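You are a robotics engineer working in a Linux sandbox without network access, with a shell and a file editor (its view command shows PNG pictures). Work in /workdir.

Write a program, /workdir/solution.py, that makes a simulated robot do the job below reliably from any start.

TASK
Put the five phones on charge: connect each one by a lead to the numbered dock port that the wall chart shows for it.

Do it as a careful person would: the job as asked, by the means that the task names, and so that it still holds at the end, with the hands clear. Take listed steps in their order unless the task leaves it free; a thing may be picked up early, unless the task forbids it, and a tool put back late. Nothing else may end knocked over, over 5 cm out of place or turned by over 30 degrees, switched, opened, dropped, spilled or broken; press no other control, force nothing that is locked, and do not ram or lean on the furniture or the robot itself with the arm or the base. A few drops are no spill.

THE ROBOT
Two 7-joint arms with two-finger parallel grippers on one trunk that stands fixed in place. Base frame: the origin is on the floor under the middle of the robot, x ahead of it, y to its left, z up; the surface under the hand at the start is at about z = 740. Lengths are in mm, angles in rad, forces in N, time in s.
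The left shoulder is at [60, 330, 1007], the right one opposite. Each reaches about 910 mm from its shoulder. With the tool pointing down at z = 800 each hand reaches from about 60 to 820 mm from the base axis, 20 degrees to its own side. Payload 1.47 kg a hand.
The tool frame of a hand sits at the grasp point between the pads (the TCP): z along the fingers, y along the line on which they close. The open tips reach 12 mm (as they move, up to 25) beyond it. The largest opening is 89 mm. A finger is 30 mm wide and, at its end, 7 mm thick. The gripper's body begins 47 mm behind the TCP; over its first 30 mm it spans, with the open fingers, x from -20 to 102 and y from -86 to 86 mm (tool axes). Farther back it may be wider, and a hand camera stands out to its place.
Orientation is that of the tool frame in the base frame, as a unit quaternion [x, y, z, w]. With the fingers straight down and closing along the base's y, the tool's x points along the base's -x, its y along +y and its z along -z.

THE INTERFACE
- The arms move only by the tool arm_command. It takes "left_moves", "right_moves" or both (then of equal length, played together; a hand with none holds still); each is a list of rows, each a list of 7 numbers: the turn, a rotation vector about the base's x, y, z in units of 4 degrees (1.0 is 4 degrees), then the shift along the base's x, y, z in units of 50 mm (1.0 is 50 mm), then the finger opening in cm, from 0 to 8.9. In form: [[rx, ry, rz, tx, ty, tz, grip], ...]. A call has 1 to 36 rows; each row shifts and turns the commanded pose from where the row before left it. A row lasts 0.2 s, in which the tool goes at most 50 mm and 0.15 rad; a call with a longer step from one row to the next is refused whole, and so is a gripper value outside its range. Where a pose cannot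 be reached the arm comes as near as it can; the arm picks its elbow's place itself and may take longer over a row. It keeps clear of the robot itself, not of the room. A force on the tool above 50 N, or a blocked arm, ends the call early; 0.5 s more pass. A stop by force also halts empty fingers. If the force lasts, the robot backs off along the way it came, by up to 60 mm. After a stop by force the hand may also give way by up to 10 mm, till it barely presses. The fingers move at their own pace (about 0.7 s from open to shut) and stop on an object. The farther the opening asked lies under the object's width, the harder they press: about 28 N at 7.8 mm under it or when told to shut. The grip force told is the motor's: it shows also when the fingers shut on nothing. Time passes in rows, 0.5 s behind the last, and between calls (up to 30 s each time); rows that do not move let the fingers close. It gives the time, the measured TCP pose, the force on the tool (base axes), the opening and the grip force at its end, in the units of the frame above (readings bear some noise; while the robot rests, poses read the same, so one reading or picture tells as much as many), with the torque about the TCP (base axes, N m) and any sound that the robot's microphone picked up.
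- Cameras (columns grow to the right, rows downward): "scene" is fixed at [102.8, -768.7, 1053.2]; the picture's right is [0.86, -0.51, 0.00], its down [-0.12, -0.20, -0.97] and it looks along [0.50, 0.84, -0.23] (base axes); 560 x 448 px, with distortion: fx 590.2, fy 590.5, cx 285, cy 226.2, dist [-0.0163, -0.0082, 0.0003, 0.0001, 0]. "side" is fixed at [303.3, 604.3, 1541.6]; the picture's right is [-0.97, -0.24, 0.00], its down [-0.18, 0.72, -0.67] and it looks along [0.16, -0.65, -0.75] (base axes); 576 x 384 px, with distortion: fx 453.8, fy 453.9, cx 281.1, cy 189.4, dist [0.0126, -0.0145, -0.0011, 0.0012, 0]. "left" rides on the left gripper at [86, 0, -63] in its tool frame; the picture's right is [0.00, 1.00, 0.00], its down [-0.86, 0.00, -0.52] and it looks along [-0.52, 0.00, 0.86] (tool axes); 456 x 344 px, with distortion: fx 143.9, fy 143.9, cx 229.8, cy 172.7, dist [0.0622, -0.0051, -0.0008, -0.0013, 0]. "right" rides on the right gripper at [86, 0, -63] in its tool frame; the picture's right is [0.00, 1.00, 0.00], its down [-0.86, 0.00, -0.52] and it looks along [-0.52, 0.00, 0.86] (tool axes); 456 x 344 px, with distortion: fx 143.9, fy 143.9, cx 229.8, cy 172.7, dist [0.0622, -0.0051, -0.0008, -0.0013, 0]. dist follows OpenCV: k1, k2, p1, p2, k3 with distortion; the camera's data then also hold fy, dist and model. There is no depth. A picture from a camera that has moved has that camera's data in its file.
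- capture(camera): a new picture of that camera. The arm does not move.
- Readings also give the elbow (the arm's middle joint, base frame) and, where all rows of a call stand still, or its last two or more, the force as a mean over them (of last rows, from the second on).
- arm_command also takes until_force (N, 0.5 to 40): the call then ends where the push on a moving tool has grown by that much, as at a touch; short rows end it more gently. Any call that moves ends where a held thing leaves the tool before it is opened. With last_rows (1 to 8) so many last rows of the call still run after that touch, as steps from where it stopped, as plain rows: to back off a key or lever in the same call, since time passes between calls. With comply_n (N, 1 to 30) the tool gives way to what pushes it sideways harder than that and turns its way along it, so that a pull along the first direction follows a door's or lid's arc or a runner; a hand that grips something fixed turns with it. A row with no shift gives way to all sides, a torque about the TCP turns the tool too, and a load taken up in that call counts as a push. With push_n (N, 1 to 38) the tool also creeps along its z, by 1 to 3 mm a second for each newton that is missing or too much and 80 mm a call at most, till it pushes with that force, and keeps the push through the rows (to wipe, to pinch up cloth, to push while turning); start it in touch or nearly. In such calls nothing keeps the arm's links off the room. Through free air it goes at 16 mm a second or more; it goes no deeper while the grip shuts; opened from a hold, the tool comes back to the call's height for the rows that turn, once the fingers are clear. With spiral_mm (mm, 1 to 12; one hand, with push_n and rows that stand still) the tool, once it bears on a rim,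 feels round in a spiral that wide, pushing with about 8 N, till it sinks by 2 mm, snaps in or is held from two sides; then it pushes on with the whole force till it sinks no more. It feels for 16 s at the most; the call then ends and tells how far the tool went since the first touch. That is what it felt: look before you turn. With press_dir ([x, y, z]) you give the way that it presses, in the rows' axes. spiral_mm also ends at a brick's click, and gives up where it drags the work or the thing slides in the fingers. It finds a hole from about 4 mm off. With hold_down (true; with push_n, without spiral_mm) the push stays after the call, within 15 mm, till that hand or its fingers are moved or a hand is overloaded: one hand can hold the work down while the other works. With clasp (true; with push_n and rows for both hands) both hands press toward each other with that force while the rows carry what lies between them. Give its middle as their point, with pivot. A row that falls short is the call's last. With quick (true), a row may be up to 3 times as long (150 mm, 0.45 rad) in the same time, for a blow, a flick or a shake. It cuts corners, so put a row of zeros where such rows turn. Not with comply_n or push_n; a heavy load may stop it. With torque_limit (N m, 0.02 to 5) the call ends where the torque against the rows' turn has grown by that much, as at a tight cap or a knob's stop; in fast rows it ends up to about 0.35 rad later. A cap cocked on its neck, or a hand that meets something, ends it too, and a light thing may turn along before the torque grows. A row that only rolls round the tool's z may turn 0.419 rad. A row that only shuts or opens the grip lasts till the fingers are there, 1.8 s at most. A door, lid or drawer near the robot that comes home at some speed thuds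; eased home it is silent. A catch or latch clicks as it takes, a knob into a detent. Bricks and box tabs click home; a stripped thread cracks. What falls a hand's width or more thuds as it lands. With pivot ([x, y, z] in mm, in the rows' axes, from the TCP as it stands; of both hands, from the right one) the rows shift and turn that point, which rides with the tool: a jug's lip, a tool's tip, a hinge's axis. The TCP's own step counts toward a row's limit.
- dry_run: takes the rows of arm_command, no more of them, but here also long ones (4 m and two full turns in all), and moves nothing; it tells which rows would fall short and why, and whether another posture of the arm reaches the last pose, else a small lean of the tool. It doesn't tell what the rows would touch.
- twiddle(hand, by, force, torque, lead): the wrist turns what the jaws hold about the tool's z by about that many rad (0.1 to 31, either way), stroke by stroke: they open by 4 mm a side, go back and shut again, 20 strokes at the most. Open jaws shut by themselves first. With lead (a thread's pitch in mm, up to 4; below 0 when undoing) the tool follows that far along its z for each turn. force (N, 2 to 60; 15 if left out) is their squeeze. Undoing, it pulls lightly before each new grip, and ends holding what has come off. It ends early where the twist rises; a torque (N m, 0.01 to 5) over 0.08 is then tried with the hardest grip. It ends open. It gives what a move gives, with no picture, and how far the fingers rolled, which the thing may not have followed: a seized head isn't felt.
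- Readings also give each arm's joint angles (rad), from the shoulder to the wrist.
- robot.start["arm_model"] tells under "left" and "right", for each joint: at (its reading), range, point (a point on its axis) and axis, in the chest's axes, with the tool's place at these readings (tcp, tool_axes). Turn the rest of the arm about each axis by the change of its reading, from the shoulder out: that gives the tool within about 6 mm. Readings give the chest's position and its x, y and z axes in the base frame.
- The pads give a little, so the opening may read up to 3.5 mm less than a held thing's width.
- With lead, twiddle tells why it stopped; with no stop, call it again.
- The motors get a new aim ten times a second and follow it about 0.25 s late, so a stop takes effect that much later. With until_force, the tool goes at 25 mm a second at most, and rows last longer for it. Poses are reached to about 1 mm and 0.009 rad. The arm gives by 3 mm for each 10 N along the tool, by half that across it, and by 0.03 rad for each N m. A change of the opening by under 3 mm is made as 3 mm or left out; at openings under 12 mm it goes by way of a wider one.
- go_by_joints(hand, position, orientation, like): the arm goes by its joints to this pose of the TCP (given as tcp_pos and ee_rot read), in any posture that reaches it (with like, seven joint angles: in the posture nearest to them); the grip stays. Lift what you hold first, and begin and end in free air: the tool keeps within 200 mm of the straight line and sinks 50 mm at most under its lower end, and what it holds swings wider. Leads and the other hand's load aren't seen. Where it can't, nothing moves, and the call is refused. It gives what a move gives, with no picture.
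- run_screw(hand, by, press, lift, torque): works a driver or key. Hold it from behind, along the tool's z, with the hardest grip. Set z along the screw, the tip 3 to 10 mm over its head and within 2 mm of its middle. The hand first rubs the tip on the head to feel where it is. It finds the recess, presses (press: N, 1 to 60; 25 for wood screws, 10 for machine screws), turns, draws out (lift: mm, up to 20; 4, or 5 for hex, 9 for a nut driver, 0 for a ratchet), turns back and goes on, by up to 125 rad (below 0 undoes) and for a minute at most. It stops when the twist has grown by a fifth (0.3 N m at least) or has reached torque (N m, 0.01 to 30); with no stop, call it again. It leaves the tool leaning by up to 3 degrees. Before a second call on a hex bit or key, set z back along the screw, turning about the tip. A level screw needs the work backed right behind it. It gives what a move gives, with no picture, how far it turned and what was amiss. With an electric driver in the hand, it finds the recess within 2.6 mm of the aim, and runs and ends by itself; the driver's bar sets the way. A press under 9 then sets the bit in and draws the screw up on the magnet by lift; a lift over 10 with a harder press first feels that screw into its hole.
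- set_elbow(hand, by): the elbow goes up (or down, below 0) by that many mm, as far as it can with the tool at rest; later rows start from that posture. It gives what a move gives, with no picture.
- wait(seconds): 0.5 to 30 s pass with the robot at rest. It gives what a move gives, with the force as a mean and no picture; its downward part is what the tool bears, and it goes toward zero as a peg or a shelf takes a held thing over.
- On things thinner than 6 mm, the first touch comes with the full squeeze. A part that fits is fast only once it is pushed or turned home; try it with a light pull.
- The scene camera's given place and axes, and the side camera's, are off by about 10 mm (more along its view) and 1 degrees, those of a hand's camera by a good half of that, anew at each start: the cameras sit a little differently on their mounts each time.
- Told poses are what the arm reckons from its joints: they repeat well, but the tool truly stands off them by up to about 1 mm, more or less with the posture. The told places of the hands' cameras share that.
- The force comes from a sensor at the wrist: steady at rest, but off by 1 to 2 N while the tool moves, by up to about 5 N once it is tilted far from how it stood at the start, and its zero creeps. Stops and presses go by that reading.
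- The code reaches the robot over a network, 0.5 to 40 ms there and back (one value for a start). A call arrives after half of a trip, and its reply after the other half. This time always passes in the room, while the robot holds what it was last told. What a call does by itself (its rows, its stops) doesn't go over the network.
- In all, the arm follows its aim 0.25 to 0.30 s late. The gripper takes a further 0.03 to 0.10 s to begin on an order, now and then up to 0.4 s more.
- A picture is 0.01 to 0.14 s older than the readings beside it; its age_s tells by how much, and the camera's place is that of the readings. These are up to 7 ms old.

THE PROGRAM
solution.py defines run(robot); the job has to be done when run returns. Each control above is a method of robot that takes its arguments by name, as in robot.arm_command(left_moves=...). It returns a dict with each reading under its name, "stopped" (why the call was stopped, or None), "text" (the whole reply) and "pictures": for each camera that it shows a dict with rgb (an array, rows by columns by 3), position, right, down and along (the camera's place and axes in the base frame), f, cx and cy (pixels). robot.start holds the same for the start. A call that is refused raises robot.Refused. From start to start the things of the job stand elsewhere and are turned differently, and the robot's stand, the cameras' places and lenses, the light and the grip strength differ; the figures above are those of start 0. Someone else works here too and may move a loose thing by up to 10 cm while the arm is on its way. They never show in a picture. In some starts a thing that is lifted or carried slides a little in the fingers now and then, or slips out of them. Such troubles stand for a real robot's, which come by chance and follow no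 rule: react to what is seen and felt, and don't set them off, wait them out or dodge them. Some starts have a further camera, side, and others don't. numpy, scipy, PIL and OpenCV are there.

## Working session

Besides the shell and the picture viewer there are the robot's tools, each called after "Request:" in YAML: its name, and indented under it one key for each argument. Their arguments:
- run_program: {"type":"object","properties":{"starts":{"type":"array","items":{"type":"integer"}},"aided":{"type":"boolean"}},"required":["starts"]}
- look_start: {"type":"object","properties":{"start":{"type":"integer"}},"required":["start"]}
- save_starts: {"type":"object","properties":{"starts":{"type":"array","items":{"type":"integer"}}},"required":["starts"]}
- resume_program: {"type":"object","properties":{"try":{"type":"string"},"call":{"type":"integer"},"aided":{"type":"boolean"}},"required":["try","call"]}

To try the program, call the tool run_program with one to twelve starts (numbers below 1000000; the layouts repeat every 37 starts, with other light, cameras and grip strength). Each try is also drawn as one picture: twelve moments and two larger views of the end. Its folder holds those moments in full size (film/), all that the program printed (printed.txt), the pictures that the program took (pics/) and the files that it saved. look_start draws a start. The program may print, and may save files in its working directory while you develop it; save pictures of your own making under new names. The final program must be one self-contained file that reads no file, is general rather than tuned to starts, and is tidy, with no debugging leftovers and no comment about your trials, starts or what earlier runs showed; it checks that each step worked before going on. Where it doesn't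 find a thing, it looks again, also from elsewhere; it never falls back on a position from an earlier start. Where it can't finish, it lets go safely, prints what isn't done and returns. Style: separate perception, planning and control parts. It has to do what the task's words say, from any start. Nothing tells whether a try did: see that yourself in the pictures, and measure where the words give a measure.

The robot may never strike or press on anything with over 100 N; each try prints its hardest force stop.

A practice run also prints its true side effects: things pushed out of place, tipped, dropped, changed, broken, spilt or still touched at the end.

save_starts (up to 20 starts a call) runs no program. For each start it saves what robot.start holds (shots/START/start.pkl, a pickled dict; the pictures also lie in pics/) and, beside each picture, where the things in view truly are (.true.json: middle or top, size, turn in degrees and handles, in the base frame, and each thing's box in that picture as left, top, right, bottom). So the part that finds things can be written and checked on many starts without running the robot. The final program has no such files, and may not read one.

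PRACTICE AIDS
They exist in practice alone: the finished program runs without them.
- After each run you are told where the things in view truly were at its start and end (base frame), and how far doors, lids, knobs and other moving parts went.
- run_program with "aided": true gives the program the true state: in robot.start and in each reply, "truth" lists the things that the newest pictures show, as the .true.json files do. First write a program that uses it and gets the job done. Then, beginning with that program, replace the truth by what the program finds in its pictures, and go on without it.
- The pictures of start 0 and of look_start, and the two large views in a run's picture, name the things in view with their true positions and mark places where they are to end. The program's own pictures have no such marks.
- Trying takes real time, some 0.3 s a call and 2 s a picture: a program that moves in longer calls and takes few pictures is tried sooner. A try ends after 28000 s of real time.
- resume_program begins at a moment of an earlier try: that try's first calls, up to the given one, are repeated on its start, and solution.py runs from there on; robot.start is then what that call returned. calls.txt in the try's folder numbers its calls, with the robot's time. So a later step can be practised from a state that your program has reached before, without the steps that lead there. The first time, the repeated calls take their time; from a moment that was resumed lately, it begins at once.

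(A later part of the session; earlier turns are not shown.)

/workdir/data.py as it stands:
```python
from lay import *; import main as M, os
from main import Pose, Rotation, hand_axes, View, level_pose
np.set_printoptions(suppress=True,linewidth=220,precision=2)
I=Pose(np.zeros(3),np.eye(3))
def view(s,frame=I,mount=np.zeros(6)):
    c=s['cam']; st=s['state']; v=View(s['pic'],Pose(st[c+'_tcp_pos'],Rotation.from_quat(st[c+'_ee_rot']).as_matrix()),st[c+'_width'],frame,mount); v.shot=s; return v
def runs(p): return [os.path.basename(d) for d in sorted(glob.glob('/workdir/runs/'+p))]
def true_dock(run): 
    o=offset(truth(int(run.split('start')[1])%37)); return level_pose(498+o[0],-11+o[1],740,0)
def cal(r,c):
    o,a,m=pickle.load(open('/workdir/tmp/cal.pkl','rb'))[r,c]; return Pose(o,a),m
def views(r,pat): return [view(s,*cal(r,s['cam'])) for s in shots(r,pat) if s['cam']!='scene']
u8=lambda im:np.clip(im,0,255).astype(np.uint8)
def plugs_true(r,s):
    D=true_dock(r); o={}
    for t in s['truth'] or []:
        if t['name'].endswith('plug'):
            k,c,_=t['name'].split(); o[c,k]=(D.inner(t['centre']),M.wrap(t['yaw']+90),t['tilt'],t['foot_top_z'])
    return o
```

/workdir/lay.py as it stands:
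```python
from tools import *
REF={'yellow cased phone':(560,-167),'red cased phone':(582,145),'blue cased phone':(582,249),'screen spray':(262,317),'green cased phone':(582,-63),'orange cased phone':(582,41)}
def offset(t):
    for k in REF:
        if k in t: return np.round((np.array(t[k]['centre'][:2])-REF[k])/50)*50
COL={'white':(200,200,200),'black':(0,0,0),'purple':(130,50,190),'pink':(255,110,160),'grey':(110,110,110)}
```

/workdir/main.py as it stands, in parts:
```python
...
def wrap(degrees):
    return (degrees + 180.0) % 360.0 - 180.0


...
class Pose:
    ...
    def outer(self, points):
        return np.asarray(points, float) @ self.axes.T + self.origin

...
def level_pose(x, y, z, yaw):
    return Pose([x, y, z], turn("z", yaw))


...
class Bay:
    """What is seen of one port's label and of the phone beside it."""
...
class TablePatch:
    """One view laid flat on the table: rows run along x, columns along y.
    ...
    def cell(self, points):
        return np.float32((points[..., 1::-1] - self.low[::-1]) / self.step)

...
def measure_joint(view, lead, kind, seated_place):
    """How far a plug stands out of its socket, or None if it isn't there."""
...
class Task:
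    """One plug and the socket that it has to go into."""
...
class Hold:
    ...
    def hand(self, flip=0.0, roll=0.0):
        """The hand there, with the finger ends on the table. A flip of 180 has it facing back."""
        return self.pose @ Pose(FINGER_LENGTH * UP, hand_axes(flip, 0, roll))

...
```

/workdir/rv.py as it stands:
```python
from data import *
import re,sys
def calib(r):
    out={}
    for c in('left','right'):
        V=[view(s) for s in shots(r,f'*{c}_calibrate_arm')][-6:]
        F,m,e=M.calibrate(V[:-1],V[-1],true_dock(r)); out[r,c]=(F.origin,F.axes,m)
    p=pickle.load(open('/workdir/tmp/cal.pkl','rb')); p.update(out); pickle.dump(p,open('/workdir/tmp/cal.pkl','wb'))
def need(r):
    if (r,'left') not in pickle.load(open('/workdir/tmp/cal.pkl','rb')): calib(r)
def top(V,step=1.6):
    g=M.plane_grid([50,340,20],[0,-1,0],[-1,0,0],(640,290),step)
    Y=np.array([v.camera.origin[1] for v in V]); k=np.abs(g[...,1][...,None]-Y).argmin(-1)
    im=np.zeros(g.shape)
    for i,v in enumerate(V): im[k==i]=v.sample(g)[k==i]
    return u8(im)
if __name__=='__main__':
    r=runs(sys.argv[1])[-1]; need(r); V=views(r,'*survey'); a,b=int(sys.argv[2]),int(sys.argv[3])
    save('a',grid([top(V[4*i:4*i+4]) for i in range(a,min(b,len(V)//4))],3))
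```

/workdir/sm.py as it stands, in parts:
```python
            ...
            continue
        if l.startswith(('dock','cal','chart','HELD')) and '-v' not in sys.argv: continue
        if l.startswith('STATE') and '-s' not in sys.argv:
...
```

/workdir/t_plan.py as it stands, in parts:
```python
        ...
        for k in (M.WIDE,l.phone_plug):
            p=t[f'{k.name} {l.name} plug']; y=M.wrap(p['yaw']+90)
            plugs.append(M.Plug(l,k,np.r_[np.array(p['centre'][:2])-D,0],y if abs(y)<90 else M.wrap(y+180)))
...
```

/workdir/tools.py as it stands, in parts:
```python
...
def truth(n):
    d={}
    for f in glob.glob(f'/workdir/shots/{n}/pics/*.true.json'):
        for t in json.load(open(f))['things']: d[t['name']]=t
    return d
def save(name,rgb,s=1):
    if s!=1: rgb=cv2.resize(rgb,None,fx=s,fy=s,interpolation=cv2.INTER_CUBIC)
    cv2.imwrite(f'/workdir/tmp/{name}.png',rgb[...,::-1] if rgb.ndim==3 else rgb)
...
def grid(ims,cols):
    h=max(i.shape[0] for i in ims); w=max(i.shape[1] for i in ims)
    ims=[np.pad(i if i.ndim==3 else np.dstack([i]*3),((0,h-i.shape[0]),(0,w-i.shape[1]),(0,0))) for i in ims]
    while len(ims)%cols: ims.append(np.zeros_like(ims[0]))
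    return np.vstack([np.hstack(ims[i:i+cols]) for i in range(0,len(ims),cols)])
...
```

```bash
cd /workdir && sed -i "s/if l.startswith(('dock','cal','chart','HELD')) and/if l.startswith(('dock','cal','chart','HELD','JOINT')) and/" sm.py && python sm.py '015_start21' | cut -c1-250;  python sm.py '015_start10' | cut -c1-250; grep -h JOINT runs/015_start{2,22}/log.txt | tr '\n' ';'
```

```text
== 015_start21

whW [-72 312] I [-133.5 189.2] -12 0.89 err [1.6 -0.7] 0  RELAY to [-72 312] rest 0.4 w 15.9 c 0
whS  I [-143.3 133.9] -27 0.8 err [0.4 -0.5] -1  RELAY to [-132 181.9] CORD [-190.7 161.6] rest 0.5 w 2.7 c 5
whS  I [-135.1 159.4] -25 0.78 err [1 0.3] 0  RELAY to [-132 203.4] CORD [-191.2 188] rest 0.4 w 2.4 c 0
whS  I [-133.5 179.6] -21 0.85 err [0.5 -0.2] -1  RELAY to [-132 223.6] CORD [-199.5 205.5] rest 0.5 w 2.4 c 7
blW [-72 208] I [-69.7 201] 2 0.69 err [1.6 -1] 0  RELAY to [-72 208] rest 0.2 w 15.9 c 0
blS  I [-44.7 127.8] 15 0.7 err [0.3 -0.8] 0  GRIP rest 0.3 w 12.4 c 0 SEATED (0, 0) [5.5 0.2 1.2]
blW [-72 104] I [-69.3 208.4] 8 0.81 err [1.2 -0.5] -1  RELAY to [-112 96] rest 0.2 w 15.9 c 0
puW  I [-80.5 69.5] 32 0.82 err [0.8 -0.9] 0  RELAY to [-162 109.5] CORD [-122 43.5] rest 0.3 w 2.7 c 0
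puW  I [-162.8 110.1] 23 0.74 err [1.1 -1.4] 0  RELAY to [-62 138.1] CORD [-196.9 95.6] rest 0.8 w 2.7 c 0
puW  I [-64.4 136.5] 16 0.73 err [0.1 -0.4] 1  GRIP rest 0.8 w 15.9 c 0 SEATED (0, 0) [8 0.5 0.4]
puS  I [-49.5 23.3] 21 0.74 err [-0.3 -1.2] 0  GRIP rest 0.9 w 12.7 c 0 SEATED (0, 0) [6.9 0.6 -0.5]
piW [-72 0] I [-47.7 35.1] -22 0.74 err [-0.6 -0.3] -2 [737.0, 766.0] RELAY to [-72 0] CORD [-103.7 59.3] rest 0.2 w 3.2 c 48
piS  I [-89.5 -110.5] -39 0.81 err [0.7 -1.1] 0  GRIP rest 0.1 w 12.4 c 0 SEATED (0, 0) [7 -0.9 -0]
piW [-72 -104] I [-47.1 22.3] -32 0.8 err [0.4 -1.2] 0 [737.0, 762.0] RELAY to [-72 -17.7] CORD [-102.5 56.2] rest -0.1 w 2.7 c 63
piW [-72 -104] I [-46.9 15.8] -31 0.83 err [-0 -0.9] 0 [737.0, 762.0] RELAY to [-72 -24.2] CORD [-106.6 50.4] rest 0.1 w 3.5 c 58
grW  I [-113.3 -190.9] 29 0.73 err [-0 -1.1] 0  GRIP rest 0.3 w 15.9 c 0 SEATED (0, 0) [8.5 -0.7 0.4]
grR  I [-78.9 -231.7] -49 0.51 err [0.8 0.6] 0  GRIP rest 0.5 w 8.9 c 0 SEATED (0, 0) [14.1 -1 0.7]
blW  I [-167.2 137.1] -117 0.42 err [2.1 -0.1] 0 [738.0, 755.0] RELAY to [-122 109.1] rest 2.1 w 16.7 c 49
blW  I [-113.3 105.2] -50 0.82 err [1.5 -1.3] 0 [739.0, 752.0] GRIP rest 0.2 w 15.9 c 0 SEATED (0, 0) [6.4 -0.4]
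whW  I [-76.8 308.6] 10 0.93 err [2 0.2] -1  GRIP rest 0.1 w 15.9 c 0 SEATED (0, 0) [7.9 -1.1 0.4]
whS  I [-75.6 167.4] 26 0.84 err [0.3 -0.5] -1  RELAY to [-102 211.4] CORD [-106.9 151.7] rest 3.0 w 3.5 c 117 !!#390 stopped in row 13 (left hand): the held thing left the tool; the comma
whS  I [-107.4 218] 39 0.92 err [1.2 -0.7] 0 [740.0, 750.0] GRIP rest 0.3 w 12.7 c 0 SEATED (0, 0) [9.7 -0.9 -0.7]
piW  I [-28.5 7] -25 0.31 err [1.8 -1.3] -1 [737.0, 759.0] RELAY to [-122 -77] CORD [-61.8 23.1] rest 0.2 w 2.4 c 32
piW  !!#433 heard: pop I [-104.6 -72] -41 0.83 err [0.6 -0.6] 0 [740.0, 751.0] RELAY to [-82 -104] rest 3.5 w 15.9 c 86 PRESS 0.0 0.0 PRESS 4.25 12.4 PRESS 0.0 11.6
blW  I [-20.9 -72.8] -26 EDGE 0.95 err [-0.1 -1.4] -2 [740.0, 757.0] RELAY to [-72 -108] CORD [-85.7 -51] rest 1.3 w 3.2 c 84
blW  I [-20.5 -74.3] -26 EDGE 0.93 err [-0.7 -1.1] -2 [740.0, 756.0] RELAY to [-132 -104] CORD [-77.3 -53.1] rest 0.3 w 2.4 c 5
piW  I [-91.4 -89.2] -32 0.84 err [0.1 -0.6] 0 [740.0, 750.0] GRIP rest 0.3 w 16.5 c 0 SEATED (0, 1.4) [10.7 -0.7 -1.4]
blW  I [-20.7 -73.7] -21 EDGE 0.95 err [-0.7 -0.6] -91 [739.0, 759.0] RELAY to [-112 -100] CORD [-71.6 -60.2] rest 3.5 w 3.2 c 49
blW  I [-26.5 -74.3] -13 EDGE 0.95 err [-2.1 -0.1] -90 [739.0, 759.0] RELAY to [-122 -100] CORD [-70.7 -66.8] rest 0.2 w 2.4 c 62
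blW  I [-20.7 -74] -12 EDGE 0.93 err [-1.7 -1.3] -90 [739.0, 759.0] RELAY to [-122 -96] CORD [-72.9 -66.5] rest 3.4 w 2.4 c 52
blW  I [-20.3 -72.8] -9 EDGE 0.93 err [-2.2 -0.5] -91 [739.0, 759.0] RELAY to [-112 -100] CORD [-72.8 -67] rest 3.3 w 2.4 c 52
blW  I [-20.1 -71.5] -9 EDGE 0.93 err [-2.4 -0.9] -90 [739.0, 759.0] RELAY to [-112 -100] CORD [-68.7 -66.2] rest 0.3 w 2.4 c 48
Not done: .
REAL 1786 cpu 33
== 015_start10

whW [-72 312] I [-135.7 201.5] -1 0.92 err [1.5 0.6] 0 [740.0, 751.0] RELAY to [-122 245.5] CORD [-200.7 203] rest 1.1 w 3.1 c 8
whW [-72 312] I [-122.9 243.8] 1 0.91 err [1.7 0.3] 0 [740.0, 750.0] RELAY to [-72 312] rest 1.1 w 16.0 c 0
whS  I [-123 159.3] -34 0.88 err [0.6 0.2] 0  RELAY to [-122 191.3] CORD [-204.8 207.1] rest 1.0 w 3.1 c 2
whS  I [-129.8 166.3] -9 0.9 err [1.3 1] 0  RELAY to [-62 218.3] CORD [-187.8 176.8] rest 1.4 w 2.7 c 5
whS  I [-67.1 194.1] -25 0.92 err [0.8 0.3] 0  RELAY to [-142 222.1] CORD [-99.1 208.4] rest 1.0 w 3.1 c 6
blW [-72 208] I [-31.6 183.9] -35 0.87 err [0.8 -0.6] -2  RELAY to [-72 208] rest 1.0 w 16.0 c 1
blS  I [-92 110.7] -52 0.85 err [0.8] 0  GRIP rest 1.1 w 12.2 c 0 SEATED (0, 0) [7.1 0.3 -0]
blW [-72 104] I [-51.5 204.8] -38 0.82 err [0.8 -0.5] -1  RELAY to [-72 104] rest 1.0 w 16.0 c 0
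puW  I [-62.1 45.8] 21 0.77 err [0.5 -0] 1  GRIP rest 1.1 w 16.0 c 0 SEATED (0, 0) [7.5 0.2 0.3]
piW [-72 0] I [-124.7 29.2] 13 0.83 err [0.3 0.9] 0  RELAY to [-162 -4] CORD [-172.6 18.6] rest 1.0 w 2.7 c 0
puS  I [-41.5 2.6] -21 0.77 err [-0.3 0.2] -1  GRIP rest 1.1 w 12.2 c 0 SEATED (0, 0) [7.1 0.3 -0.8]
piS  I [-111.8 -23.1] 13 0.83 err [-0.9 0.4] 0  GRIP rest 0.9 w 12.2 c 0 SEATED (0, 0) [6.3 -0.4 0.9]
piW [-72 -104] I [-117.8 32.4] 41 0.87 err [-0.2 1] 0  RELAY to [-72 -116] rest 0.9 w 16.0 c 0
grW  I [-152.8 -151.6] 37 0.79 err [0.3 0.7] 0  GRIP rest 1.0 w 16.0 c 0 SEATED (0, 0) [8.5 -0.4 -0.1]
grR  I [-106.8 -191] -47 0.55 err [0.5 0.6] 0  GRIP rest 1.0 w 8.8 c 0 SEATED (0, 0) [14.2 -0.4 0.1]
piW  I [-71.9 -131.8] -59 0.84 err [0.2 -0.1] 0 [738.0, 756.0] RELAY to [-92 -179.8] CORD [-91 -100.1] rest 0.8 w 2.0 c 0
piW  I [-103.4 -186.8] -77 0.76 err [1.1] 0 [740.0, 751.0] GRIP rest 1.2 w 16.0 c 5 SEATED (0, 0) [6.9 0.1 0.1]
blW  I [-58 97.5] -29 0.83 err [-1 -1.2] 0 [739.0, 754.0] GRIP rest 0.9 w 16.0 c 0 SEATED (-1.4, 0.7) [11.1 -0.1 -1.4]
whW  INSPECT False [-76.1 303.9] 20 0.75 err [-73.3 -150.9] 77 [737.0, 763.0]
whW  I [-93.1 136.9] 86 0.9 err [0.1 0.3] 11 [737.0, 763.0] RELAY to [-122 96] CORD [-95.7 100] rest 1.0 w 3.1 c 0
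whS  I [-107.3 96.2] 12 0.91 err [0.8 -0.3] 0  GRIP rest 1.0 w 12.2 c 0 SEATED (0, 0) [3.4 0.1 -0.5]
whW  I [-156.1 105.2] 46 0.81 err [1.1 0.3] 0 [739.0, 757.0] RELAY to [-122 84] CORD [-185.9 71.6] rest 4.5 w 2.7 c 143
whW  I [-142.7 92.2] 31 0.75 err [2.4 -0.3] -1 [739.0, 757.0] GRIP rest 1.2 w 13.9 c 0
whW  I [-102.9 90.8] 44 EDGE 0.94 err [0.4 -0.1] -32 [739.0, 758.0] RELAY to [-72 104] rest 1.0 w 9.2 c 0
whW  I [-87.5 91.5] 26 EDGE 0.95 err [1.1] -9 [740.0, 756.0] RELAY to [-72 104] rest 1.2 w 9.2 c 0
whW  I [-89.4 107.2] 19 EDGE 0.88 err [1.5 1.4] 2 [739.0, 757.0] RELAY to [-72 104] rest 1.2 w 9.2 c 0
whW  I [-80 92] 1 EDGE 0.9 err [1.5 1] 1 [740.0, 757.0] RELAY to [-72 104] rest 0.9 w 8.8 c 0
whW  I [-87.5 108.5] 17 EDGE 0.87 err [1.5 1.1] 2 [739.0, 757.0] RELAY to [-72 104] rest 1.0 w 9.2 c 0
whW  I [-79.4 92.5] 0 EDGE 0.9 err [2 0.5] 1 [740.0, 757.0] RELAY to [-72 104] rest 1.3 w 8.8 c 0
whW  I [-86.2 107.9] 17 EDGE 0.89 err [2.3 1.5] 2 [739.0, 757.0] RELAY to [-72 104] rest 1.2 w 9.2 c 0
whW  I [-77.6 91.3] -1 EDGE 0.9 err [1.1 0.8] 0 [740.0, 757.0] RELAY to [-72 104] rest 1.1 w 9.2 c 0
whW  I [-85.2 108.9] 16 EDGE 0.88 err [1.4 1.8] 3 [739.0, 757.0] RELAY to [-72 104] rest 1.2 w 9.2 c 0
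Not done: .
REAL 1578 cpu 30
JOINT white wide 1.5 0.5 0.84;JOINT black slim -0.8 0.8 0.62;JOINT purple slim 1.4 1.4 0.72;JOINT purple wide 1.0 0.6 0.77;JOINT grey wide -0.2 0.5 0.43;JOINT white slim 0.5 0.6 0.72;JOINT pink slim 4.2 0.2 0.74;JOINT black wide -0.5 -0.0 0.64;JOINT grey round 3.0 0.1 0.6;JOINT pink wide 1.5 -1.3 0.83;JOINT pink wide 1.5 -1.1 0.83;JOINT grey round 1.7 -0.1 0.57;JOINT black wide -0.8 -0.3 0.62;JOINT pink slim 3.8 0.0 0.73;JOINT grey wide -0.8 0.5 0.45;JOINT purple slim 1.1 1.7 0.7;JOINT white wide 2.0 0.2 0.85;JOINT black slim -0.8 0.8 0.64;JOINT purple wide 1.2 1.1 0.79;JOINT white slim 0.7 1.1 0.73;JOINT white slim 1.0 1.1 0.73;JOINT purple wide 1.0 0.8 0.77;JOINT black slim -1.2 0.8 0.62;JOINT white wide 1.8 0.5 0.85;JOINT purple slim 1.4 1.9 0.71;JOINT grey wide 0.2 0.8 0.49;JOINT pink slim 4.2 -0.5 0.72;JOINT black wide -0.5 -0.3 0.64;JOINT grey round 1.5 0.4 0.58;JOINT pink wide 1.4 -0.9 0.83;JOINT white wide 1.0 0.0 0.79;JOINT purple slim -0.2 -0.2 0.63;JOINT black slim -1.0 0.2 0.62;JOINT grey wide 1.0 0.0 0.71;JOINT purple wide 0.7 0.1 0.74;JOINT white slim 0.2 0.3 0.69;JOINT pink slim 0.2 0.5 0.5;JOINT black wide 0.8 0.2 0.73;JOINT grey round 1.2 0.2 0.34;JOINT pink wide 1.5 -0.1 0.82;
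```

```bash
cd /workdir && python sm.py '015_start24' | cut -c1-200 | head -24;  python sm.py '015_start26' | cut -c1-200 | head -16; python - <<'E'
from rv import *
ims=[]
for n in (21,10,24,26):
    r=f'015_start{n}'; need(r); V=views(r,'*survey'); ims.append(top(V[:4],1.3))
save('a',grid(ims,2))
E
```

```text
== 015_start24
 !!#2 left hand out of reach, approached as far as the arm can: row 9 (row 9
whS  I [-89.2 261.1] -13 0.88 err [0.1 0.7] -1  GRIP rest 1.1 w 12.4 c 0 SEATED (0, 0) [7.2 -0.1 -0.1]
blW [-72 208] I [-79.3 191.8] 17 0.86 err [1.5 0.4] -1  RELAY to [-72 208] rest 0.8 w 15.9 c 0
blS  I [-63.7 140.3] 17 0.78 err [1 0.2] -1  GRIP rest 0.8 w 12.4 c 0 SEATED (0, 0) [7.1 0.3 -0.3]
blW [-72 104] I [-66.5 211.9] 8 0.84 err [1.7 0.6] 0  RELAY to [-62 104] rest 1.0 w 15.9 c 0
piW  I [-123.1 77.7] 16 0.89 err [1.5 0.6] 0  GRIP rest 0.9 w 15.9 c 0 SEATED (0, 0) [7.9 0.2 0.7]
puW [-72 0] I [-42.6 42.8] 0 0.77 err [1.7 0.9] 0  RELAY to [-72 -48] rest 1.3 w 15.9 c 0
piS  I [-103.8 22.4] -44 0.86 err [0.4 0.9] 0  GRIP rest 1.1 w 12.4 c 0 SEATED (0, 0) [5.9 0.1 -0.1]
puW [-72 -104] I [-65 -48.9] -27 0.79 err [0.8 1.1] -1 [740.0, 750.0] RELAY to [-72 -104] rest 1.2 w 15.9 c 0
puS  I [-38.3 -11.6] 7 0.79 err [1.4 0.2] 0  GRIP rest 1.4 w 12.4 c 0 SEATED (0, 0) [6.6 -0.1 0.1]
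grW  I [-75.3 -147.5] -1 0.76 err [2.5 0.3] 0  GRIP rest 1.1 w 15.9 c 0 SEATED (0, 0) [6.8 -0.3 0.5]
grR  I [-70.3 -199.8] -35 0.62 err [2.3 1.1] -1  GRIP rest 1.3 w 9.2 c 0 SEATED (0, 0) [13.1 -0.2 -0.1]
puW  I [-28.2 -108.3] -30 0.81 err [0.3 0.2] 0 [738.0, 755.0] GRIP rest 1.2 w 15.9 c 0 PUSH rim (-2.8, 0) [-3.1 -1.7 -0.9]
puW  I [-65.8 -210.7] -42 0.77 err [1.3 1.7] 0 [739.0, 755.0] GRIP rest 1.1 w 16.7 c 0 PUSH jammed (0, 2.8) [9.7 -0.4 -1.2] !!#393 heard: pop
puW  I [-44.7 -182.5] -23 0.82 err [1.3 1.9] -2 [737.0, 758.0] RELAY to [-72 -208] CORD [-78.2 -167] rest 2.8 w 2.7 c 0
blW  I [-52.3 93.4] -41 0.83 err [0.1 0.6] 0 [738.0, 757.0] GRIP rest 1.3 w 15.9 c 0 PUSH jammed (-1.4, 0.7) [9.7 -0.3 0.2]
blW  I [-58.7 -75.7] -42 0.67 err [0.3 0.9] 0 [737.0, 771.0] RELAY to [-162 -144] CORD [-87.6 -37.6] rest 1.2 w 2.7 c 0
blW  I [-132.9 -122.1] -61 EDGE 0.83 err [1 -0.5] 86 [740.0, 770.0] RELAY to [-132 -96] CORD [-148.6 -88.8] rest 1.2 w 2.7 c 0
whW  I [-75.9 315.8] -29 0.93 err [0.8 0.4] -1  GRIP rest 1.0 w 15.9 c 0 SEATED (0, 0) [7.8 -0.3 0.4]
puW  I [-45.2 -267.9] -39 0.84 err [1.5 2.1] 1 [739.0, 754.0] RELAY to [-72 -227.9] CORD [-73.8 -244.4] rest 1.0 w 2.7 c 0
puW  I [-80.5 -243.2] -39 0.83 err [0.8 1.8] 0 [739.0, 753.0] GRIP rest 1.1 w 16.7 c 0 PUSH rim (-2.8, 0) [-2.6 -2.6 -0.3]
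puW  I [-69.4 -207.6] -24 0.78 err [1.4 1] 0 [739.0, 753.0] GRIP rest 1.2 w 16.5 c 0 PUSH rim (-2.8, 0) [-3.2 -2.6 -0.9]
blW  I [-141.3 -103.1] -34 0.49 err [0.8 1.5] 0 [739.0, 757.0] RELAY to [-162 -160] CORD [-180.1 -29.3] rest 1.1 w 2.4 c 1
== 015_start26

whW [-72 312] I [-127 239.1] 3 0.89 err [0.8 1.3] 0  RELAY to [-72 312] rest 1.0 w 16.1 c 0
whS  I [-122.4 185] -8 0.86 err [0.3 0.5] 0  GRIP rest 1.2 w 12.5 c 0 SEATED (0, 0) [6.3 0.9 0.8]
puW [-72 208] I [-60.3 53] 13 0.8 err [0.2 1.7] 0  RELAY to [-72 208] rest 1.0 w 16.1 c 0
puS  I [-46.6 0.2] -9 0.81 err [-0.8 0.4] 0  GRIP rest 1.3 w 12.5 c 0 SEATED (0, 0) [6.9 1.1 -0.2]
puW [-72 104] I [-69.3 205.8] 24 0.81 err [-0.4 1.1] 0  RELAY to [-62 92] rest 1.1 w 16.1 c 0
blW  I [-127.9 23.9] -13 0.88 err [0.3 0.6] 0  GRIP rest 1.2 w 16.1 c 0 SEATED (0, 0) [6.8 0.9 0.4]
blS  I [-135.6 -26.1] -57 0.79 err [0.7 0.1] 0  GRIP rest 1.3 w 12.5 c 0 SEATED (0, 0) [6.9 0.6 0.2]
piW [-72 0] I [-57.7 -64.6] 4 0.87 err [-0.2 1.4] 0  RELAY to [-72 0] rest 0.9 w 16.1 c 0
piS  I [-53.2 -118.3] 4 0.86 err [-0.5 1] 0  GRIP rest 1.1 w 12.5 c 0 SEATED (0, 0) [7.8 -0.3 0.2]
piW [-72 -104] I [-66.8 3] 8 0.86 err [0.7 1.6] 0  RELAY to [-62 -104] rest 1.0 w 16.1 c 0
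grW  I [-117.4 -98.5] 1 0.85 err [-0.5 0.9] 0  RELAY to [-112 -30.5] CORD [-182.3 -99.2] rest 1.4 w 2.9 c 16
grW  I [-112.4 -31.9] -4 0.65 err [-0.8 0.3] 1  RELAY to [-112 12] CORD [-169.3 -29.1] rest 1.5 w 2.9 c 8
grW  I [-112.7 13.1] 0 0.78 err [0.4 0.4] 1  RELAY to [-82 8] CORD [-169.6 10.2] rest 1.0 w 2.9 c 7
grR  I [-113.6 -151.9] -19 0.74 err [1.8 1] 0  GRIP rest 1.1 w 8.8 c 0 SEATED (0, 0) [14 -0.7 0.1]
```

View /workdir/tmp/a.png

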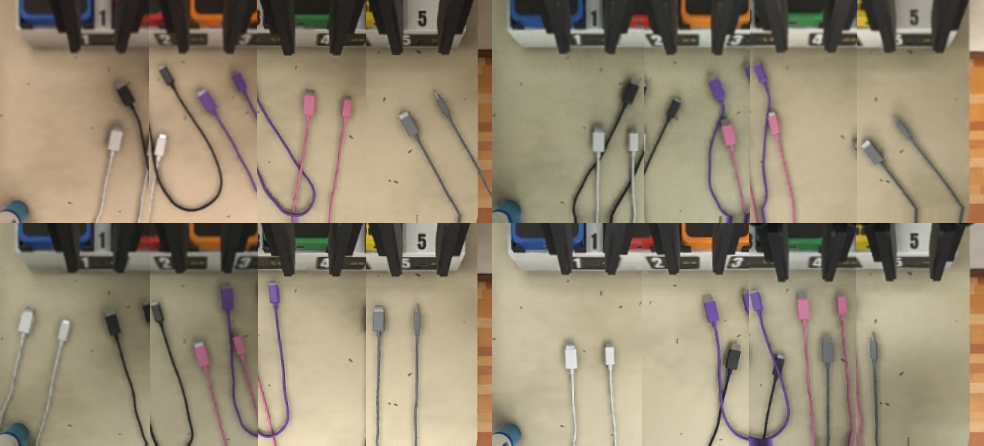

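```bash
cd /workdir && cat > t_lay.py <<'E'
from data import *
ims=[]
for n in range(37):
    t=truth(n); o=offset(t); D=np.array([498+o[0],-11+o[1]])
    im=np.full((125,250,3),235,np.uint8); px=lambda p:np.int32(np.c_[(345-p[:,1])/2.6,(5-p[:,0])/2.6]*8)
    for l in M.LEADS:
        P=[]
        for k in (M.WIDE,l.phone_plug):
            p=t[f'{k.name} {l.name} plug']; y=M.wrap(p['yaw']+90); y=y if abs(y)<90 else M.wrap(y+180)
            P.append(M.level_pose(*(np.array(p['centre'][:2])-D),0,y))
        a=P[0].outer([-185,0,0]); b=P[1].outer([-185,0,0]); m=(P[0].outer([-212,0,0])+P[1].outer([-212,0,0]))/2
        c={'white':(255,170,0),'black':(0,0,0),'purple':(130,50,190),'pink':(255,90,150),'grey':(60,140,140)}[l.name]
        cv2.polylines(im,[px(np.array([P[0].origin,a,m,b,P[1].origin]))],False,c,1,cv2.LINE_AA,3)
        for p,w in zip(P,(5,3)): cv2.polylines(im,[px(p.outer([[-12,0,0],[16,0,0]]))],False,c,w,cv2.LINE_AA,3)
    cv2.putText(im,str(n),(2,12),0,.45,(200,0,0)); im[-1]=0; im[:,-1]=0; ims.append(im)
save('a',grid(ims,5))
E
python t_lay.py
```

```text
(no output)
```

View /workdir/tmp/a.png

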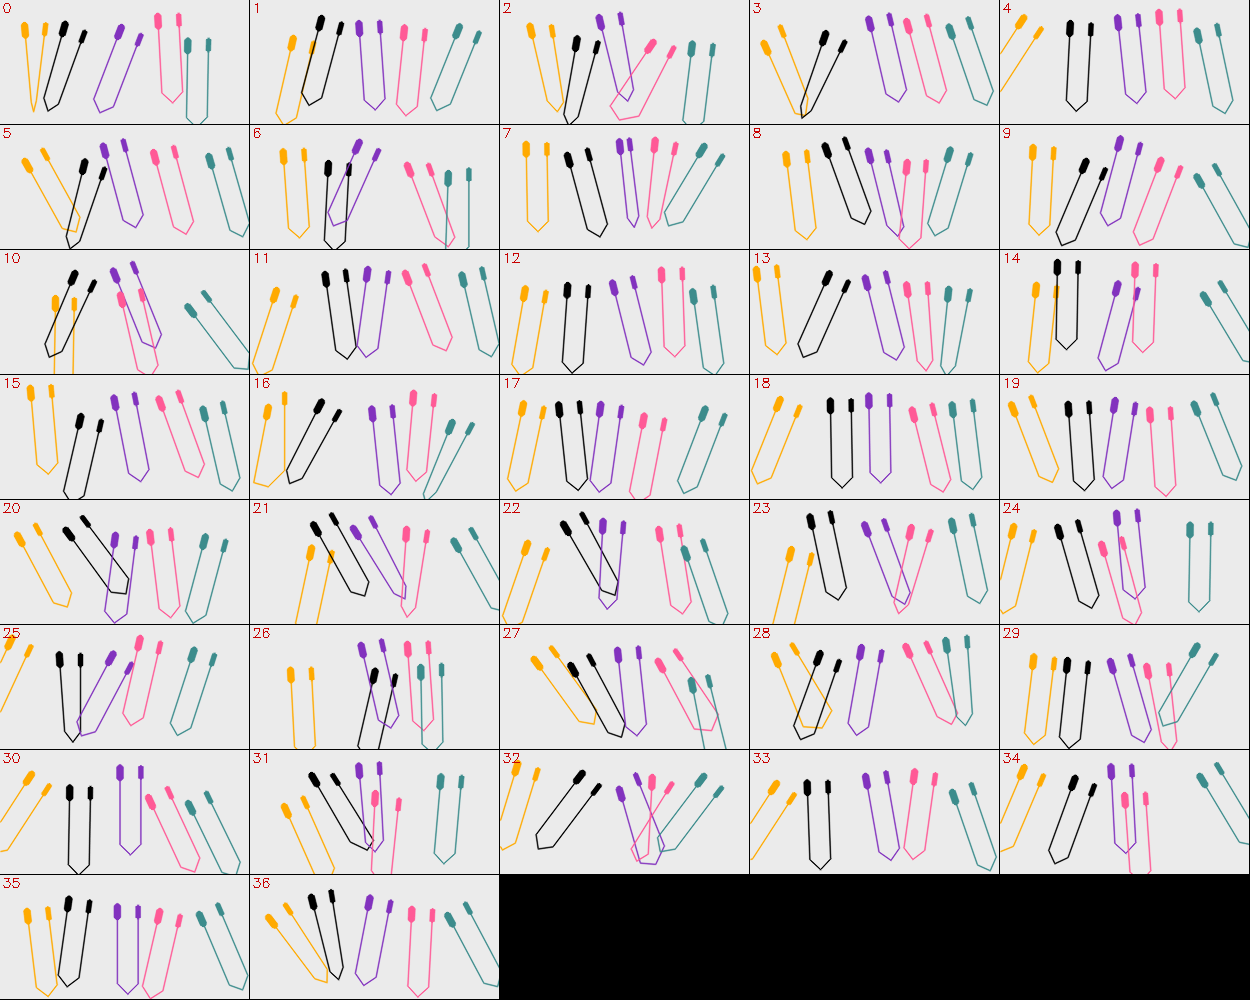

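```bash
cd /workdir && cat > t_joint.py <<'E'
from rv import *
r=runs(sys.argv[1])[-1]; need(r); ims=[]
bays=[M.Bay(None,0,w) for w in (9,9.2,9.7,8.7,4.1)]
for v in views(r,'*look_at_joint')[int(sys.argv[2]):int(sys.argv[3])]:
    y=v.hand.origin[1]; T=plugs_true(r,v.shot)
    k=min((k for k in T if T[k][0][0]>-30),key=lambda k:abs(T[k][0][1]-y)); lead=[l for l in M.LEADS if l.name==k[0]][0]; kind=M.WIDE if k[1]=='wide' else lead.phone_plug
    sy=round(y/52)*52.; sock=np.array([0,sy,M.PORT_Z]) if kind is M.WIDE else np.array([2,sy,M.PHONE_SOCKET_Z]); sp=M.Task(lead,kind,sock,'').seated_place
    print(sp,T[k][0],end=' '); M.measure_joint(v,lead,kind,sp)
    P=M.TablePatch(v,sp[:2]-[110,90],sp[:2]+[30,90],.5,level=sp[2]); sl=np.s_[130:,130:230]
    im=u8(P.colour*128); ev=u8(np.dstack([P.evidence[lead]*120+128]*3))
    for a in (im,ev): 
        c=P.cell(sp+[kind.rear,0,0]); a[int(c[1]),int(c[0])-40:int(c[0])-25]=(0,255,0)
    ims.append(np.vstack([im[sl][::-1,::-1],ev[sl][::-1,::-1]]))
save('a',grid(ims,10))
E
python t_joint.py 015_start2 0 10
```

```text
[-14.  104.   19.6] [-14. 104.  20.] JOINT white wide 1.5 0.5 0.84
[-10.5 156.   48.9] [-10. 156.  49.] JOINT black slim -0.8 0.8 0.62
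[-10.5  52.   48.9] [-11.  51.  48.] JOINT purple slim 1.4 1.4 0.72
[-14.  208.   19.6] [-14. 208.  20.] JOINT purple wide 1.0 0.6 0.77
[-14.    0.   19.6] [-14.   0.  20.] JOINT grey wide -0.2 0.5 0.43
[-10.5 260.   48.9] [-10. 260.  49.] JOINT white slim 0.5 0.6 0.72
[-10.5 -52.   48.9] [-11. -52.  48.] JOINT pink slim 4.2 0.2 0.74
[ -14.  -104.    19.6] [ -14. -103.   20.] JOINT black wide -0.5 -0.0 0.64
[  -7.5 -156.    48.9] [  -7. -155.   49.] JOINT grey round 3.0 0.1 0.6
[ -14.  -208.    19.6] [ -15. -207.   20.] JOINT pink wide 1.5 -1.3 0.83
```

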